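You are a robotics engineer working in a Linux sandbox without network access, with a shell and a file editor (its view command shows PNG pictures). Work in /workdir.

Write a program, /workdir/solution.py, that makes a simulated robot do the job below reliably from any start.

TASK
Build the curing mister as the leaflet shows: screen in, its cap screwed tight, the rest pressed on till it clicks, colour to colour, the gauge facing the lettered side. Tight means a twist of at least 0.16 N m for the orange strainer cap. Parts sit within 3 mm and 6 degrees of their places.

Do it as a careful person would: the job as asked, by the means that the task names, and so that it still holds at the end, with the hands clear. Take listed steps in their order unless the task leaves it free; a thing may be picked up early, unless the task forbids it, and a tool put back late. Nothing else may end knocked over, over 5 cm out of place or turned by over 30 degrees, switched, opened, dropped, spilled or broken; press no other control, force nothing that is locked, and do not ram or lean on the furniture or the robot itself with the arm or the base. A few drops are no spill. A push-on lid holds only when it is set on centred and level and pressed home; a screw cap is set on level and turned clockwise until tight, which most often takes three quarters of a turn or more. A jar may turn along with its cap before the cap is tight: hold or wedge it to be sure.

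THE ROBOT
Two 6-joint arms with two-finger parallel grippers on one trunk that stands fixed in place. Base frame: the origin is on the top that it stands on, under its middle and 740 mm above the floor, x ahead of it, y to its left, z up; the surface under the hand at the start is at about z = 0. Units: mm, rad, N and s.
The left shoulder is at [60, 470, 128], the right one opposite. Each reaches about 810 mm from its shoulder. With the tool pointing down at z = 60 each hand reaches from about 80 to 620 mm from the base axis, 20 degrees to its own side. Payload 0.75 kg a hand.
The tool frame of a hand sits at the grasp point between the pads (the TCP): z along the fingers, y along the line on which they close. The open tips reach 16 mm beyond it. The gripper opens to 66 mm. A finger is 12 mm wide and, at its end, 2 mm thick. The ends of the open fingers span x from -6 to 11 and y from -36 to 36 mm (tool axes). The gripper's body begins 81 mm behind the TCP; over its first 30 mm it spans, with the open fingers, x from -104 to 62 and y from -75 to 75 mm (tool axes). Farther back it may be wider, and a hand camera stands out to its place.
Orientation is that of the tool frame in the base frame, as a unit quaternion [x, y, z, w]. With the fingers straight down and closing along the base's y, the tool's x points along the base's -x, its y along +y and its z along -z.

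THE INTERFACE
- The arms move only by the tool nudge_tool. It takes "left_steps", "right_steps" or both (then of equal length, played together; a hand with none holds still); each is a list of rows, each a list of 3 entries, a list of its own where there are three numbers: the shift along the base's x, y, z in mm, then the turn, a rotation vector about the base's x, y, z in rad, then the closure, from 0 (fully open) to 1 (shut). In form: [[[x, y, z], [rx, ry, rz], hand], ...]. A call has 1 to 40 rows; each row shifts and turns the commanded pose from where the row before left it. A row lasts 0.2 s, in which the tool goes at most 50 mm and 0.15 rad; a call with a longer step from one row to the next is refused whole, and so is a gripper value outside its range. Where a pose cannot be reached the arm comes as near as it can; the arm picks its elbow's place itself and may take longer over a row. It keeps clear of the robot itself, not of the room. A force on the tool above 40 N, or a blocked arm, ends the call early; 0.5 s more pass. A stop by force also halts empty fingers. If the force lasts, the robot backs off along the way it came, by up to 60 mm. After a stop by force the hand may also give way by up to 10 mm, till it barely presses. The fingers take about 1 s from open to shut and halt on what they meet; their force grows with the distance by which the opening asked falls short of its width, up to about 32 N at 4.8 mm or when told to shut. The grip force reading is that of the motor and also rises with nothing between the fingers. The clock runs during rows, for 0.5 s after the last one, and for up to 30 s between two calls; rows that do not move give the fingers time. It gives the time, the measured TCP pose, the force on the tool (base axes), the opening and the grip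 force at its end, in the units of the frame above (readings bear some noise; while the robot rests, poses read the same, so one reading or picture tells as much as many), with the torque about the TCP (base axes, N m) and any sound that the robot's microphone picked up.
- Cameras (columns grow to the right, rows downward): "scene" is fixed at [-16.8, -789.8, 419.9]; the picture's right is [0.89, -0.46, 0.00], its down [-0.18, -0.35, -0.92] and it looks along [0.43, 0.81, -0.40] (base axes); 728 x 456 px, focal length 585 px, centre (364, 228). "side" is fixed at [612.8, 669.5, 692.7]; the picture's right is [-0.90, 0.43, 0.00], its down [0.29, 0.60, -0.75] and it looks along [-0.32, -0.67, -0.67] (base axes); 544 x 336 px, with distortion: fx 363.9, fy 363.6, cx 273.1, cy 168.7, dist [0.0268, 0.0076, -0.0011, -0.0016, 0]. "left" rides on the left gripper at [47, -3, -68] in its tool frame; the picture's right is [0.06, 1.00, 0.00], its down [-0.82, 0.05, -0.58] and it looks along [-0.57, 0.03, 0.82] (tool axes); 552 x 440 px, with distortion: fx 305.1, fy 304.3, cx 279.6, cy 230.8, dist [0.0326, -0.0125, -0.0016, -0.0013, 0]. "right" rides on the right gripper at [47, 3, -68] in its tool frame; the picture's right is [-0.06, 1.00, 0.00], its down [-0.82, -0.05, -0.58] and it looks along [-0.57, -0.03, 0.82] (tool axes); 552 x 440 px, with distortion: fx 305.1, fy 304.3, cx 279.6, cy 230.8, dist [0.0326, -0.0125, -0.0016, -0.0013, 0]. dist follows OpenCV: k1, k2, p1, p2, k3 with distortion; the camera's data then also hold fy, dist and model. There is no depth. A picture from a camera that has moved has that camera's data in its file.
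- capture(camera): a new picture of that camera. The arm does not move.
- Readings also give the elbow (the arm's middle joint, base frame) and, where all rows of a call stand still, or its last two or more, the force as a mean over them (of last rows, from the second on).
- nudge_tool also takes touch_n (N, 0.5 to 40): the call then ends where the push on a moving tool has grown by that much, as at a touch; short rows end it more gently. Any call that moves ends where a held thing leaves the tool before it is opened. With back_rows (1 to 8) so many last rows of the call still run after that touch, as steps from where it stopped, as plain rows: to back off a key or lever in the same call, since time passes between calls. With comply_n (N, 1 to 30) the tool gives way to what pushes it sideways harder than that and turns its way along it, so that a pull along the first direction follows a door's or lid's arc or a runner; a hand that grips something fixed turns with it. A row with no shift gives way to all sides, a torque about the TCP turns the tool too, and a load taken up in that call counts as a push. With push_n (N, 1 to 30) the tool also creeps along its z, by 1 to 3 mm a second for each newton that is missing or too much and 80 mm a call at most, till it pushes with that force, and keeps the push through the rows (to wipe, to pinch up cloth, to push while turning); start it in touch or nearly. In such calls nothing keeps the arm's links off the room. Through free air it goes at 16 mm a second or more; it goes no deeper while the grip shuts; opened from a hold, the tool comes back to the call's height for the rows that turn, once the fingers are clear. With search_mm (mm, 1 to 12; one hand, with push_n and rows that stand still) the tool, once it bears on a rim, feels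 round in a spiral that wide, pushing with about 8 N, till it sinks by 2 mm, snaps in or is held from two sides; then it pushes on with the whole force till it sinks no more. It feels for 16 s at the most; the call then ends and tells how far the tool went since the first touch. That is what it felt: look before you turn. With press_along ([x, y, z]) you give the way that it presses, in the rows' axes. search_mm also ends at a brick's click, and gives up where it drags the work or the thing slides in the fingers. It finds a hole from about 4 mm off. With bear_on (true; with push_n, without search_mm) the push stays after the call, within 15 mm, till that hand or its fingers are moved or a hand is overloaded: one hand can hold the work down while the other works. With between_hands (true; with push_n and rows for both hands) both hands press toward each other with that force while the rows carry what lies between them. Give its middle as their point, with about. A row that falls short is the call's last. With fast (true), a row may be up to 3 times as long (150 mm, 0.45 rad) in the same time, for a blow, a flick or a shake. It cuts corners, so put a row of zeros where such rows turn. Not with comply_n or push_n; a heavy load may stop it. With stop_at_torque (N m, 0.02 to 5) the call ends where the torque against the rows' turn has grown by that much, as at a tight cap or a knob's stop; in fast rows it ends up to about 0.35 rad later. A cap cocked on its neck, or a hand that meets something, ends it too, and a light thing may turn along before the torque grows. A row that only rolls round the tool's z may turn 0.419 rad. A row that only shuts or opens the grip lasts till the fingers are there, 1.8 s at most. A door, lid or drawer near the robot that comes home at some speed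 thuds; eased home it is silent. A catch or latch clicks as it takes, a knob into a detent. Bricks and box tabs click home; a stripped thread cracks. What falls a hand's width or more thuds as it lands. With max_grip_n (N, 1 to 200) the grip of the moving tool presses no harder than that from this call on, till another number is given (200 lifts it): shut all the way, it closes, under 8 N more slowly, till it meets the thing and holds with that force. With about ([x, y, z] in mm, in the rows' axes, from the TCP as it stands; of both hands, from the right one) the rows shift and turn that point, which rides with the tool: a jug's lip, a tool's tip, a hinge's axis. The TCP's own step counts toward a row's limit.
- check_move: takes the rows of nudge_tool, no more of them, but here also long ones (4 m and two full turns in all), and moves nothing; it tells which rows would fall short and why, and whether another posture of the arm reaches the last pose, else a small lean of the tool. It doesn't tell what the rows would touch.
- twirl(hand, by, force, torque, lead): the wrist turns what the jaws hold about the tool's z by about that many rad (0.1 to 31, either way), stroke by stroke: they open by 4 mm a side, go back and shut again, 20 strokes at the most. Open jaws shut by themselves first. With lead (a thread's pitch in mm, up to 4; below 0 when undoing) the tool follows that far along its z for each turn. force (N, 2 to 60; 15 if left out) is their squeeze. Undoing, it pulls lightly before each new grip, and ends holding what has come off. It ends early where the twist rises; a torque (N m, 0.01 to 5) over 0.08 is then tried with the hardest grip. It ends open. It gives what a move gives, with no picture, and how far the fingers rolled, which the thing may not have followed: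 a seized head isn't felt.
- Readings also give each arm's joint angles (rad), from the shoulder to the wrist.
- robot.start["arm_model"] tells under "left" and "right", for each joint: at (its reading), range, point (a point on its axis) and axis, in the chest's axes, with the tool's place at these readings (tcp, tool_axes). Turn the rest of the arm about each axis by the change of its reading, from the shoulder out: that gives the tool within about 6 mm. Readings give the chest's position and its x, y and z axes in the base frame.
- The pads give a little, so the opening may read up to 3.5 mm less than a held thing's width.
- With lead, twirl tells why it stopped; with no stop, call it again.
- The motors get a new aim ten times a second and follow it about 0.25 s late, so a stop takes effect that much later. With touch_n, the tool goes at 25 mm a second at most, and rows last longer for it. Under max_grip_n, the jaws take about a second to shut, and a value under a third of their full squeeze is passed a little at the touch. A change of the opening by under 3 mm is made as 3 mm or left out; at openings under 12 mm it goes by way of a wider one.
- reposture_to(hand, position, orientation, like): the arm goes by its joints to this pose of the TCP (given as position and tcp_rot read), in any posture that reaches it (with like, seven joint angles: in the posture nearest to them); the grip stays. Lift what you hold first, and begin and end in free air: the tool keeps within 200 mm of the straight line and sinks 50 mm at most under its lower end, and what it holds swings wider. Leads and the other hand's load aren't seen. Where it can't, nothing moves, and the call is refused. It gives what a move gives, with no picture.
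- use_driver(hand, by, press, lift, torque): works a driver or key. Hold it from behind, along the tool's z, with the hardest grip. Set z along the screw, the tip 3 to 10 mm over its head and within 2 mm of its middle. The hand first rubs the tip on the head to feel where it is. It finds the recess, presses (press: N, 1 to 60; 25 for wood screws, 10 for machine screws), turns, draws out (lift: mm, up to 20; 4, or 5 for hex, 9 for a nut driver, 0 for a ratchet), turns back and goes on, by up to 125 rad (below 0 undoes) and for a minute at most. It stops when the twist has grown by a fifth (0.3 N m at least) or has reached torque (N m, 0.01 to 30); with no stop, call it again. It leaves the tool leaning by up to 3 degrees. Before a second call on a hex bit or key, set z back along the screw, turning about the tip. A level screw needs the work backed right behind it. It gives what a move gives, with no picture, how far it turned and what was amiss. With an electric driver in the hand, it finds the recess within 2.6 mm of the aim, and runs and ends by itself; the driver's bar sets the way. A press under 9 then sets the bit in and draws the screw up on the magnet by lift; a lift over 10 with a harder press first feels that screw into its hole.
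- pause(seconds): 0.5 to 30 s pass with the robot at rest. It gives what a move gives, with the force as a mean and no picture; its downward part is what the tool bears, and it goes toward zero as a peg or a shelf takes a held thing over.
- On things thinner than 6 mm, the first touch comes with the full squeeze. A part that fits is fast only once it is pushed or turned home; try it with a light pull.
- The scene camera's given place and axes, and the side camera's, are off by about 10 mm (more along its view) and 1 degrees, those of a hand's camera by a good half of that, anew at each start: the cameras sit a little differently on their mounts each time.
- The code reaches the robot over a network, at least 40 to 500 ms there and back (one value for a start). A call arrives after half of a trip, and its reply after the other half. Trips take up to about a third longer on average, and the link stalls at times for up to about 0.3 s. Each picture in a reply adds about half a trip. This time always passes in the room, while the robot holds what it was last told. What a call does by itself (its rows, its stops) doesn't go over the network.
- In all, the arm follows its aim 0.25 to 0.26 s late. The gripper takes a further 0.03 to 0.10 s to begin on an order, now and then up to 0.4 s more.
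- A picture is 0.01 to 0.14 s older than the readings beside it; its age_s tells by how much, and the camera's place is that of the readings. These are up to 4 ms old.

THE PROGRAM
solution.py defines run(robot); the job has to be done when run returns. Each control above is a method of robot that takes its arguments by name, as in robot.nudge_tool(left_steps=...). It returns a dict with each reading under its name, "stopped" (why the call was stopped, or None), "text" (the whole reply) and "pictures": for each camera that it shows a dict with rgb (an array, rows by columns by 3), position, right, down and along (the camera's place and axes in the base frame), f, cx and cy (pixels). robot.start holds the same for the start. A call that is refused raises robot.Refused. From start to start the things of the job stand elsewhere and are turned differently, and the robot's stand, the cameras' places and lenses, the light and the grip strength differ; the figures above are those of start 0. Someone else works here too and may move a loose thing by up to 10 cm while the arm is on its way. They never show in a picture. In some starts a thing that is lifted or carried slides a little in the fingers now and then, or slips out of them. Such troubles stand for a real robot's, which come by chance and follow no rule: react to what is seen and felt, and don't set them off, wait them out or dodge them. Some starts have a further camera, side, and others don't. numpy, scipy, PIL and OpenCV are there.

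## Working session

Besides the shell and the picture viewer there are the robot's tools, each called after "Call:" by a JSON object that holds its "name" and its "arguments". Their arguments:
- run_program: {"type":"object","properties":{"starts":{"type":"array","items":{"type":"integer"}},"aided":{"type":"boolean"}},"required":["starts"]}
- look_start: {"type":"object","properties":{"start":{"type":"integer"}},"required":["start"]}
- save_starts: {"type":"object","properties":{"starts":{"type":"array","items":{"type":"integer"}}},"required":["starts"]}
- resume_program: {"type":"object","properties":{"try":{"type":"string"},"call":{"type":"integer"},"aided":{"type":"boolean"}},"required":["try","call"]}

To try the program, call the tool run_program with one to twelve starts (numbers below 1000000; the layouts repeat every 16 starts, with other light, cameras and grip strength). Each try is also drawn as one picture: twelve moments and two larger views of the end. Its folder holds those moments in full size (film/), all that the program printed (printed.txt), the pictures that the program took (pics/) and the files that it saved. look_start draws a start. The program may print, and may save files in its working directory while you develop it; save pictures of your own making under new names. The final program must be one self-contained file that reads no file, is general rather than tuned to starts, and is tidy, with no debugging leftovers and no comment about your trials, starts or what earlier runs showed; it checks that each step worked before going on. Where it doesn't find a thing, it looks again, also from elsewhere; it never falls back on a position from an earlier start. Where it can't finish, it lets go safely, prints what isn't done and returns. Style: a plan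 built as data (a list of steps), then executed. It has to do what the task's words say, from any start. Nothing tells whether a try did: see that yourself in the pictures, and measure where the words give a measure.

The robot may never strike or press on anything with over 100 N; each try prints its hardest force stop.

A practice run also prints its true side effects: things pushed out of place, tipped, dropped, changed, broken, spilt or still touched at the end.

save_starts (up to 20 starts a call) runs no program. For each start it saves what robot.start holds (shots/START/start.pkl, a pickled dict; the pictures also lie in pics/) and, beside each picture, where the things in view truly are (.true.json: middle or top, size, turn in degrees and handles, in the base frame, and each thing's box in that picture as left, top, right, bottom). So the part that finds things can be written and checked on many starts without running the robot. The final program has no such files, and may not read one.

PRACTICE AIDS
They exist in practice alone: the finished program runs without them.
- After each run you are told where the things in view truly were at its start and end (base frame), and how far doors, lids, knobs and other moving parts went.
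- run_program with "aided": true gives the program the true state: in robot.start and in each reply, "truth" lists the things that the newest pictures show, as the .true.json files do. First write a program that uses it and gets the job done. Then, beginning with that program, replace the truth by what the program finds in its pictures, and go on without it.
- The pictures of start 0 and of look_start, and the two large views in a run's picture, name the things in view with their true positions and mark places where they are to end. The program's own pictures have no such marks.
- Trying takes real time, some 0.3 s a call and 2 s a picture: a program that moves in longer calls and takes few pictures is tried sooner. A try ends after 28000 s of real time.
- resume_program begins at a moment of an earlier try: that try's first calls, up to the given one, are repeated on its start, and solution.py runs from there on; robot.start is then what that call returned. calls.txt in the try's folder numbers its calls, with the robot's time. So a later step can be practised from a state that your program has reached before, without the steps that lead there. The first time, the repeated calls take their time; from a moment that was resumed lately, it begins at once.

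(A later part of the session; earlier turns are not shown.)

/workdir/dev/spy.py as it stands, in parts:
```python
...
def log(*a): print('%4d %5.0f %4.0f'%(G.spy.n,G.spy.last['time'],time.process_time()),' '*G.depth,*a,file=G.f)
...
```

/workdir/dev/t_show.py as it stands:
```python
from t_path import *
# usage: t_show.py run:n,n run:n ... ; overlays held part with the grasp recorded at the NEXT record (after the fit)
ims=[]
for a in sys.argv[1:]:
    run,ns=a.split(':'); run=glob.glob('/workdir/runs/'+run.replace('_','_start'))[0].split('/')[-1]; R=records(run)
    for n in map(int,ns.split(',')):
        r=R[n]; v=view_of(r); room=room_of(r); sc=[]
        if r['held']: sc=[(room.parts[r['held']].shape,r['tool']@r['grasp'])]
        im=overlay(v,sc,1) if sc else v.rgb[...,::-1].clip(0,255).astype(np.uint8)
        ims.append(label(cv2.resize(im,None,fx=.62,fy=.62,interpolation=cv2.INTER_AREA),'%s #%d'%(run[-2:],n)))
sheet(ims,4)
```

```bash
cd /workdir; grep -n "NO ROUTE" runs/022_start51/log.txt | head -3; n=$(grep -n "NO ROUTE" runs/022_start51/log.txt | head -1 | cut -d: -f1); sed -n "$((n-12)),$((n+75))p" runs/022_start51/log.txt | grep -v "settle\|take_in\|let_go" | cut -c1-190
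```

```text
535: 872  1434   56   route> NO ROUTE
540: 874  1437   56   route> NO ROUTE
 850  1395   54    fit_on_seat> #141 None
 850  1395   54   sits_right> False err [-51.5  26.1 101. ] tilt 0/90 TRUE off [  45.  -28. -101.] tilt 90 yaw 88 blk [311.0, 75.0] -169.0
 850  1395   54   SETBACK in press_on it is not seen on its seat
 850  1395   54  recover 
 852  1398   54  press_on red nozzle
 852  1398   54   inspect red nozzle
 860  1412   54    locate> #143 
 860  1412   54   search_near red nozzle
 866  1420   55    locate> #145 red nozzle 0.96 err [-6.5 -0.1  1.2] tilt 90/90
 866  1420   55   inspect red nozzle
 872  1434   55    locate> #147 red nozzle 0.83 err [-7.4 -0.5  0.3] tilt 91/90
 872  1434   56   route> NO ROUTE
 872  1434   56   make_room red nozzle
 872  1434   56    SETBACK in make_room no grip leads to the seat
 872  1434   56  recover 
 874  1437   56  press_on red nozzle
 874  1437   56   route> NO ROUTE
 874  1437   56   make_room red nozzle
 874  1437   56    SETBACK in make_room no grip leads to the seat
 874  1437   56  recover 
 876  1439   56  press_on gauge
 876  1439   56   inspect gauge
 882  1451   57    locate> #149 gauge 0.82 err [-4.1 -0.7  0.4] tilt 91/91
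 882  1451   58   route> left lean -78 r 20 cost 8.1 spot (array([266., 227.,  24.]), array([-0.7, -0.7, -0. ]))
 882  1451   58   pick gauge
 886  1462   58    judge #150 0.76 moved [ 0.6 -1.2 -0.5  0.2  0.5 -0.2] err [-3.5 -1.8  0.1] tilt 90/91
 891  1468   58    find_in_hand> #151 sup 0.88 n 162 change [-1.  -0.4  0.3 -1.1 -0.5  0.5] y -0.5 w 38.1 err [-3.5 -1.7 -0.2] tilt 91/90
 891  1468   58   set_down [266.23 227.19  23.9 ]
 894  1475   58    find_in_hand> #152 sup 0.86 n 160 change [ 0.2 -0.1 -0.1  3.   0.4 -0.1] y -0.6 w 38.1 err [-4.5 -0.4  0.5] tilt 92/91
 901  1484   58    judge #153 0.76 moved [ 0.5 -0.4 -1.3 -0.5 -0.1  0.3] err [-4.5 -0.1 -0.3] tilt 92/91
 901  1484   59   route> right lean -44 r 20 cost 3.6 spot None
 901  1484   59   pick gauge
 907  1500   61    judge #154 0.79 moved [-3.2 -1.9  0.1 -0.2  0.6  0.3] err [-7.6 -2.   0.1] tilt 91/91
 914  1509   61    find_in_hand> #155 sup 0.83 n 132 change [-0.1  0.   1.2  0.5 -0.2 -0.4] y 0.3 w 38.8 err [-7.1 -1.9 -0.7] tilt 91/90
 914  1509   61   lower_onto 
 917  1519   62    find_in_hand> #156 sup 0.80 n 123 change [-0.1  0.2  0.1 -0.3 -0.1 -0.2] y 0.5 w 38.8 err [-5.8 -1.7  0.6] tilt 1/1
 919  1521   62    find_in_hand> #157 sup 0.83 n 122 change [-0.  -0.1 -0.   0.1 -0.1  0.1] y 0.4 w 38.8 err [-5.4 -0.8 -0. ] tilt 0/1
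 923  1530   62    wiggle_to> over [0.5 2.8 2.2] entry 10.5 F [1.1, -0.2, 6.9] T [-0.17, 0.24, 0.33] w 38.8
 923  1530   62   press_home lean 44 q2 1.36
 926  1532   62    find_in_hand> #158 sup 0.80 n 112 change [ 2.6 -0.   1.3 -0.1  4.2  0.1] y 0.4 w 38.8 err [-6.6 -1.   0.2] tilt 4/5
 926  1532   63    press_on_ledge gauge
 930  1538   63     push over [ 0.7  5.3 31.8] tilt [ 0.6 -0.  -0.6] F [1.5, 0.3, -8.0] T [0.26, -0.24, -0.35] w 53.7
 931  1539   63      push over [-0.9  4.8 31.5] tilt [ 0.4  0.  -0.2] F [14.6, 16.5, -2.1] T [-0.08, -0.04, 0.05] w 53.7
 932  1540   63      push over [-0.9  3.8 30.4] tilt [ 0.1 -0.2  0. ] F [9.3, 10.2, -3.2] T [-0.04, 0.17, 0.13] w 53.7
 934  1543   63     push over [ 0.2  3.8 26.2] tilt [ 0.1 -0.4 -0.1] F [1.5, -1.3, 11.0] T [-0.04, 0.34, 0.32] w 0.0
 935  1544   63     !! stopped None heard snap
 935  1544   63     push over [-0.8  3.6 24.9] tilt [-0.3 -0.5 -0.1] F [-6.0, -6.5, 11.7] T [0.41, -0.12, -0.3] w 0.0
 935  1544   63   press_home> True
 940  1550   63    fit_on_seat> #159 [ 0.  -0.2 -0.1 -0.8 -0.3  0.2]
 940  1550   63   sits_right> True err [-5.6 -1.5  0. ] tilt 0/0 TRUE off [-1. -0.  0.] tilt 0 yaw 0 blk [311.0, 75.0] -169.0
 940  1550   63  press_on> DONE gauge
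 940  1550   63  press_on green knob
 940  1550   63   inspect green knob
 947  1559   63    locate> #161 green knob 0.97 err [-4.6 -1.1 -1.1] tilt 0/0
 947  1559   65   route> right lean 0 r 14 cost 4.0 spot (array([154., -77.,   0.]), array([0., 0., 1.]))
 947  1559   65   pick green knob
 951  1565   65    judge #162 0.82 moved [ 0.2 -0.1 -0.9 -0.1  0.1 -0. ] err [-4.4 -1.2 -2. ] tilt 0/0
 958  1574   65    find_in_hand> #163 sup 0.87 n 138 change [ 0.8 -0.1 -0.9  0.4 -0.1  0. ] y -0.1 w 27.2 err [-4.2 -1.1  0.1] tilt 1/0
 958  1574   65   set_down [153.87 -76.86   0.  ]
 962  1588   66    find_in_hand> #164 sup 0.84 n 137 change [ 0.   0.  -0.  -0.1  0.1  0. ] y -0.1 w 27.2 err [-5.7 -2.1 -0.4] tilt 0/0
 970  1599   66    judge #165 0.96 moved [-0.8 -2.3 -0.9 -0.  -0.   0. ] err [-5.8 -1.2 -1.4] tilt 0/0
 970  1599   66   route> left lean 12 r 14 cost 0.5 spot None
 970  1599   66   pick green knob
 977  1623   69    judge #166 0.97 moved [-2.7  1.5  0.5 -0.  -0.1  0. ] err [-8.5  0.3 -0.9] tilt 0/0
 986  1634   69    find_in_hand> #167 sup 0.80 n 128 change [-0.9  0.1  0.1 -0.2 -0.5  0. ] y 0.1 w 27.2 err [-7.8  0.3 -0.6] tilt 1/0
 986  1634   69   lower_onto 
 989  1647   73    find_in_hand> #168 sup 0.79 n 129 change [ 0.1  0.  -0.3 -0.2  0.2  0. ] y 0.2 w 27.2 err [-7.  -0.9  0.3] tilt 1/1
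```

```bash
cd /workdir; sed -n "478,524p" runs/022_start51/log.txt | grep -v "take_in" | cut -c1-190; echo ...; tail -42 runs/022_start51/log.txt | grep -v "take_in\|settle" | cut -c1-190;  cd dev; python3 t_show.py 022_51:136,137,138,139,140,141,146,147
```

```text
 791  1280   51   route> right lean 24 r 10 cost 2.4 spot None
 791  1280   51   pick red nozzle
 794  1287   51    judge #131 0.98 moved [ 0.6 -0.5  0.1 -0.   0.  -0. ] err [-4.1 -1.9 -0.9] tilt 0/0
 797  1290   51    settle> True [ 0.7  0.3 -0.3]
 798  1292   51    settle> True [ 0.1  0.3 -0.3]
 801  1296   51    find_in_hand> #132 sup 0.85 n 100 change [ 2.1 -0.1 -0.7 -0.3  1.2  0.1] y -0.1 w 17.3 err [-3.9 -1.9 -0.4] tilt 1/0
 801  1296   51   lower_onto 
 804  1304   51    find_in_hand> #133 sup 0.85 n 100 change [ 0.1 -0.   0.1 -0.  -0.   0. ] y -0.1 w 17.3 err [-5.8 -0.4 -0.9] tilt 0/1
 806  1306   51    find_in_hand> #134 sup 0.81 n 98 change [ 0.  0. -0. -0.  0.  0.] y -0.1 w 17.3 err [-6.3 -1.2 -0.9] tilt 0/1
 807  1307   52    settle> True [ 0.3  0.5 -1.1]
 808  1312   52    wiggle_to> over [-0.1  0.8  8.9] entry 10.0 F [-2.0, -2.8, 7.5] T [-0.16, 0.16, 0.11] w 17.3
 809  1318   52    wiggle_to> over [0.6 0.9 8.8] entry 10.0 F [4.4, 7.3, 16.2] T [-0.54, 0.19, 0.2] w 17.3
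 811  1320   52    find_in_hand> #135 sup 0.89 n 102 change [ 0.1 -0.  -0.2  0.4  0.3 -0.2] y -0.1 w 17.3 err [-6.  -1.3 -0.5] tilt 1/1
 815  1324   52    settle> True [-0.2 -0.1  1.1]
 816  1330   52    wiggle_to> over [-0.9  2.8  8.9] entry 10.0 F [4.0, 4.3, 13.8] T [-0.47, 0.19, 0.19] w 17.3
 817  1335   52    wiggle_to> over [0.8 1.4 9. ] entry 10.0 F [-2.2, -4.1, 9.8] T [-0.06, 0.01, 0.07] w 17.3
 819  1337   52    find_in_hand> #136 sup 0.84 n 101 change [-0.2 -0.   0.1  0.1 -0.4 -0. ] y -0.1 w 17.3 err [-6.  -0.5 -0.9] tilt 0/2
 820  1338   52    settle> True [-0.1  0.4  0.5]
 821  1344   52    wiggle_to> over [2.6 1.5 9. ] entry 10.0 F [6.8, 6.7, 16.4] T [-0.58, 0.18, 0.16] w 17.3
 822  1350   52    wiggle_to> over [2.9 0.8 8.8] entry 10.0 F [-2.6, -2.6, 9.5] T [-0.11, -0.08, 0.04] w 17.3
 824  1351   52    find_in_hand> #137 sup 0.92 n 99 change [-0.  -0.  -0.1  0.1 -0.1 -0. ] y -0.2 w 17.3 err [-5.8 -1.  -0.5] tilt 0/1
 825  1352   52    settle> True [0.2 0.1 1.1]
 826  1358   52    wiggle_to> over [-2.4  2.   8.7] entry 10.0 F [-1.4, -3.8, 9.3] T [-0.39, 0.17, 0.16] w 17.3
 827  1364   52    wiggle_to> over [-1.5  1.8  4.2] entry 10.0 F [4.3, 6.2, 10.7] T [-0.41, 0.15, 0.16] w 17.3
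 827  1364   52   press_home lean 25 q2 1.19
 830  1366   52    find_in_hand> #138 sup 0.91 n 98 change [-1.4 -0.1  0.6  0.4 -6.1 -0.1] y -0.3 w 17.3 err [-6.6 -0.4 -0.4] tilt 6/7
 830  1366   53    press_on_ledge red nozzle
 834  1370   53     !! stopped None heard thud
 834  1370   53     push over [-1.1 -3.3 18.9] tilt [-0.  -0.  -0.1] F [1.5, 1.0, -8.8] T [0.45, -0.17, -0.1] w 33.3
 835  1371   53      push over [-2.  -1.6 18.9] tilt [0.1 0.4 0.1] F [-10.5, -17.0, -5.0] T [0.28, -0.33, -0.17] w 33.3
 835  1371   53     settle> True [-0.5  0.2  1.2]
 837  1374   53     push over [-2.7 -4.4  7.3] tilt [-0.9  0.7  0.1] F [0.8, 0.1, 5.0] T [-0.38, 0.27, 0.12] w 0.0
 838  1375   53     push over [-2.4 -7.  -1.4] tilt [-2.5  0.9  0.6] F [-9.7, -14.4, -2.6] T [0.35, -0.18, -0.17] w 0.0
 838  1375   53   press_home> True
 838  1375   53   let_go F [-9.7, -14.4, -2.6] T [0.35, -0.18, -0.17] w 0.0
 843  1381   53    fit_on_seat> #139 None
 847  1387   53    fit_on_seat> #140 None
 850  1395   54    fit_on_seat> #141 None
...
1282  2139   96  press_on red nozzle
1282  2139   98   route> right lean -90 r 14 cost 10.7 spot (array([ 268., -202.,   22.]), array([ 1. , -0.1,  0. ]))
1282  2139   98   pick red nozzle
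1288  2151   98    judge #219 0.97 moved [ 0.9 -0.7 -0.3 -0.2  1.2  0.2] err [-6.5 -1.2  0.4] tilt 90/90
1297  2162   98    find_in_hand> #220 sup 1.00 n 89 change [-0.6  0.1  0.4  1.   1.9 -0.6] y -13.9 w 27.2 err [-5.8 -1.7  0.2] tilt 91/91
1297  2162   98   set_down [ 267.91 -201.94   21.5 ]
1300  2170   98    find_in_hand> #221 sup 0.99 n 90 change [ 0.2 -0.  -0.1  0.3  2.3  0.1] y -13.9 w 27.2 err [-5.  -1.5  0.2] tilt 90/90
1302  2174   98    let_go F [-0.7, -1.8, 11.5] T [-0.4, 0.34, -0.01] w 27.2
1307  2179   99    judge #222 0.97 moved [ 1.2  5.2 -0.5 -0.1 -1.   1. ] err [-5.1 -1.7 -0.7] tilt 89/90
1307  2179   99   route> right lean -34 r 10 cost 3.9 spot None
1307  2179   99   pick red nozzle
1312  2192   99    judge #223 0.97 moved [-1.4 -0.3 -0.   0.2  1.5 -0.6] err [-6.5 -2.1 -1.1] tilt 91/90
1318  2199   99    find_in_hand> #224 sup 0.92 n 105 change [ 0.8 -0.2 -0.9  1.   0.3  0.7] y -0.2 w 17.7 err [-5.6 -2.1 -0.3] tilt 90/90
1318  2199   99   lower_onto 
1322  2210   99    find_in_hand> #225 sup 0.98 n 96 change [ 0.2 -0.2  0.3  0.4  0.7  0.3] y -0.4 w 17.7 err [-6.1 -1.  -0.4] tilt 1/1
1324  2212   99    find_in_hand> #226 sup 0.99 n 102 change [-0.1 -0.  -0.1  0.  -0.4  0. ] y -0.4 w 17.7 err [-5.6 -0.6 -0.4] tilt 0/0
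1328  2221  100    wiggle_to> over [0.5 0.8 5.4] entry 10.0 F [1.3, 1.2, 8.8] T [-0.3, 0.16, 0.22] w 17.7
1328  2221  100   press_home lean 34 q2 1.48
1331  2223  100    find_in_hand> #227 sup 0.99 n 131 change [ 2.6  0.2  1.1 -1.1 11.6 -0.5] y -0.2 w 17.7 err [-5.9 -1.5 -0.6] tilt 11/11
1331  2223  100    press_on_ledge red nozzle
1335  2228  100     push over [ 1.2  2.3 18.9] tilt [-0.1 -0.2 -0.1] F [1.7, 1.6, -8.8] T [0.4, -0.2, -0.24] w 32.6
1337  2231  100     push over [ 0.2  4.1 21.5] tilt [ 1.2 -0.8 -0.2] F [0.2, 1.9, 15.4] T [-0.4, 0.26, 0.22] w 7.1
1338  2232  100     !! stopped None heard snap
1338  2232  100     push over [ 0.3  3.3 17.6] tilt [ 0.7 -1.   0.3] F [-1.4, 1.1, 14.2] T [0.42, -0.32, -0.23] w 7.1
1338  2232  100   press_home> True
1338  2232  100   let_go F [-1.4, 1.1, 14.2] T [0.42, -0.32, -0.23] w 7.1
1343  2237  100    fit_on_seat> #228 [ 0.2  0.5 -0.7  3.6  0.7  0. ]
1343  2237  100   sits_right> True err [-6.  -1.  -1.1] tilt 0/4 TRUE off [-1. -1.  1.] tilt 4 yaw -72 blk [309.0, 79.0] -169.0
1343  2237  100  press_on> DONE red nozzle
1343  2237  100  finish 
1345  2243  100  END
```

View /workdir/view/m.png

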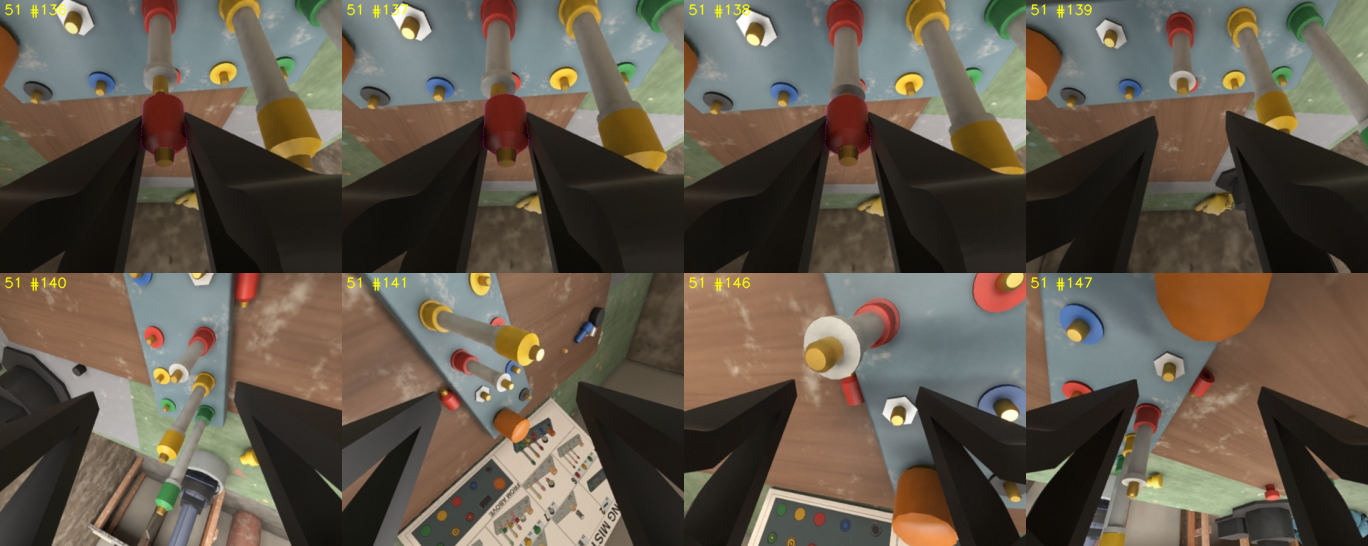

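```bash
cd /workdir; cat > tools/leans.py <<'E'
import sys,re,glob,collections,numpy as np
T=collections.defaultdict(list)
for d in sorted(sum([glob.glob('/workdir/runs/%s_*'%a) for a in sys.argv[1:]],[])):
    cur=None
    for l in open(d+'/log.txt'):
        m=re.search(r'  (?:press_on|drop_in|screw_on) (.*)',l)
        if m and 'SETBACK' not in l: part=m.group(1); cur=None
        m=re.search(r'route> (\w+) lean (-?\d+)',l)
        if m: lean=int(m.group(2)); cur=None
        if re.search(r' lower_onto $',l): cur=dict(run=d[-11:],n=[],sup=[],ch=[],w=0,sb=''); T[part.split()[-1] if 'cap' not in part else part,lean].append(cur)
        if cur is None: continue
        if re.search(r'press_home lean|let_go|recover',l): cur=None; continue
        m=re.search(r'take_in> #\d+ (\w+) sup (\S+) n (\d+)',l)
        if m: cur['n'].append(int(m.group(3)))
        m=re.search(r'find_in_hand> #\d+ sup (\S+) n (\d+) change \[(.*?)\]',l)
        if m: cur['sup'].append(float(m.group(1))); cur['ch'].append(np.array(m.group(3).split(),float))
        if 'wiggle_to>' in l: cur['w']+=1
        m=re.search(r'SETBACK in \w+ (.*)',l)
        if m: cur['sb']=m.group(1)[:14]
for k in sorted(T):
    L=T[k]; n=[min(c['n']) for c in L if c['n']]; s=[min(c['sup']) for c in L if c['sup']]; ch=[abs(c['ch'][1][4]) for c in L if len(c['ch'])>1]
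    print('%-13s %4d'%k,'x%-3d'%len(L),'n min/med %3d %3d'%(min(n,default=0),np.median(n or [0])),'sup %.2f %.2f'%(min(s),np.median(s)),'dpitch %.1f %.1f'%(np.median(ch or [0]),max(ch or [0])),'wig',''.join('%x'%min(c['w'],15) for c in L),[c['sb'] for c in L if c['sb']] or '')
E
python3 tools/leans.py 019 022
```

```text
drain cap      -34 x2   n min/med 142 254 sup 0.72 0.83 dpitch 4.0 5.9 wig 10 ['it has shifted']
drain cap      -12 x1   n min/med 161 161 sup 0.84 0.84 dpitch 5.2 5.2 wig 0 ['it has shifted']
drain cap        0 x5   n min/med  95 156 sup 0.76 0.83 dpitch 1.5 6.8 wig 11211 
drain cap       12 x4   n min/med 105 118 sup 0.80 0.85 dpitch 0.3 0.5 wig 1111 
drain cap       24 x4   n min/med 104 133 sup 0.82 0.93 dpitch 0.2 1.0 wig 1111 
drain cap       44 x2   n min/med 439 456 sup 0.88 0.91 dpitch 0.4 0.7 wig 11 
gauge          -64 x1   n min/med 238 238 sup 0.89 0.89 dpitch 0.3 0.3 wig 1 
gauge          -54 x1   n min/med 355 355 sup 0.91 0.91 dpitch 0.1 0.1 wig 1 
gauge          -44 x2   n min/med 464 473 sup 0.80 0.83 dpitch 0.1 0.1 wig 11 
gauge          -34 x1   n min/med 338 338 sup 0.50 0.50 dpitch 0.0 0.0 wig c 
gauge            0 x3   n min/med 171 274 sup 0.69 0.76 dpitch 4.5 9.9 wig f63 ['it does not go']
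gauge           12 x4   n min/med 169 275 sup 0.63 0.73 dpitch 0.1 0.7 wig 1011 ['it has shifted']
gauge           44 x3   n min/med 286 332 sup 0.88 0.93 dpitch 0.0 0.1 wig 111 
gauge           54 x1   n min/med 296 296 sup 0.83 0.83 dpitch 0.0 0.0 wig 4 
gauge           64 x1   n min/med 251 251 sup 0.91 0.91 dpitch 0.1 0.1 wig 1 
knob           -44 x2   n min/med 256 345 sup 0.79 0.84 dpitch 3.0 4.5 wig 11 
knob             0 x1   n min/med 258 258 sup 0.86 0.86 dpitch 0.5 0.5 wig 2 
knob            12 x19  n min/med 371 476 sup 0.61 0.74 dpitch 0.1 0.6 wig 2111111211111118711 
knob            24 x10  n min/med 356 444 sup 0.72 0.81 dpitch 0.2 0.4 wig 1111312131 
knob            34 x7   n min/med 265 310 sup 0.75 0.80 dpitch 0.2 0.5 wig 0111111 ['the block is n']
knob            44 x5   n min/med 236 389 sup 0.76 0.80 dpitch 0.1 0.1 wig 01111 ['the block is n']
nozzle         -64 x3   n min/med 237 495 sup 0.83 0.86 dpitch 0.1 0.2 wig 111 
nozzle         -54 x1   n min/med 387 387 sup 0.85 0.85 dpitch 0.1 0.1 wig 1 
nozzle         -44 x7   n min/med 287 413 sup 0.90 0.92 dpitch 0.0 0.2 wig 2251111 
nozzle         -34 x14  n min/med 132 484 sup 0.92 0.96 dpitch 0.2 0.8 wig 53125715111112 
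nozzle         -12 x1   n min/med 544 544 sup 0.85 0.85 dpitch 0.2 0.2 wig 1 
nozzle           0 x3   n min/med 388 703 sup 0.72 0.82 dpitch 0.1 0.8 wig 111 
nozzle          24 x2   n min/med 547 642 sup 0.81 0.85 dpitch 0.3 0.6 wig 18 
nozzle          44 x7   n min/med  57 365 sup 0.82 0.88 dpitch 0.2 0.9 wig 1511241 
nozzle          54 x7   n min/med  11  38 sup 0.00 0.91 dpitch 0.0 0.9 wig 0011701 ['the block is n', 'it does not si', 'the block is n']
nozzle          64 x5   n min/med  45 116 sup 0.77 0.81 dpitch 0.6 1.7 wig 11111 
riser          -54 x1   n min/med 146 146 sup 0.75 0.75 dpitch 0.4 0.4 wig 1 
riser          -44 x2   n min/med 222 222 sup 0.72 0.77 dpitch 0.0 0.0 wig 24 
riser          -34 x9   n min/med 174 246 sup 0.24 0.79 dpitch 0.1 1.5 wig 412111124 ['it does not si']
riser            0 x2   n min/med 150 178 sup 0.89 0.90 dpitch 0.2 0.2 wig 12 
riser           34 x23  n min/med 117 250 sup 0.78 0.87 dpitch 0.1 0.5 wig 11155111116411113027112 ['the block is n']
riser           44 x8   n min/med  90 188 sup 0.76 0.82 dpitch 0.2 0.4 wig 15111211 
riser           54 x3   n min/med 108 138 sup 0.77 0.85 dpitch 0.1 0.2 wig 210 ['the block is n']
riser           64 x2   n min/med 267 282 sup 0.84 0.85 dpitch 0.2 0.2 wig 11 
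screen           0 x9   n min/med 117 216 sup 0.77 0.84 dpitch 0.0 0.1 wig 111111111 
screen          12 x5   n min/med 124 147 sup 0.70 0.79 dpitch 0.0 0.1 wig 11111 ['it has shifted', 'it has shifted']
screen          24 x4   n min/med  77 104 sup 0.71 0.83 dpitch 0.1 3.3 wig 0111 ['the grip does ', 'it has shifted']
screen          34 x1   n min/med  73  73 sup 0.86 0.86 dpitch 0.0 0.0 wig 1 
screen          44 x1   n min/med  53  53 sup 0.84 0.84 dpitch 0.1 0.1 wig 1 
screen          64 x1   n min/med   0   0 sup 0.61 0.61 dpitch 0.0 0.0 wig 0 ['the block is n']
strainer cap   -54 x1   n min/med 193 193 sup 0.75 0.75 dpitch 0.5 0.5 wig 4 ['it has shifted']
strainer cap   -34 x1   n min/med 146 146 sup 0.72 0.72 dpitch 0.6 0.6 wig 1 
strainer cap   -24 x1   n min/med 236 236 sup 0.75 0.75 dpitch 0.2 0.2 wig 2 
strainer cap     0 x2   n min/med 198 246 sup 0.75 0.79 dpitch 0.5 0.5 wig 12 
strainer cap    12 x2   n min/med 121 229 sup 0.75 0.75 dpitch 0.1 0.1 wig 11 
strainer cap    24 x5   n min/med  46 102 sup 0.71 0.75 dpitch 0.3 1.0 wig 11f21 
strainer cap    34 x3   n min/med  68  81 sup 0.80 0.80 dpitch 0.1 0.3 wig 421 
strainer cap    44 x1   n min/med 246 246 sup 0.55 0.55 dpitch 7.3 7.3 wig f ['it does not go']
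tail           -44 x7   n min/med 243 286 sup 0.37 0.81 dpitch 2.5 4.0 wig 5121452 ['it does not si']
tail           -34 x2   n min/med 199 282 sup 0.86 0.86 dpitch 0.1 0.1 wig 11 
tail             0 x3   n min/med 241 313 sup 0.87 0.87 dpitch 0.2 1.4 wig 113 
tail            44 x1   n min/med 327 327 sup 0.80 0.80 dpitch 0.5 0.5 wig 1 
tail            64 x2   n min/med 603 624 sup 0.86 0.86 dpitch 0.2 0.4 wig 11 
```

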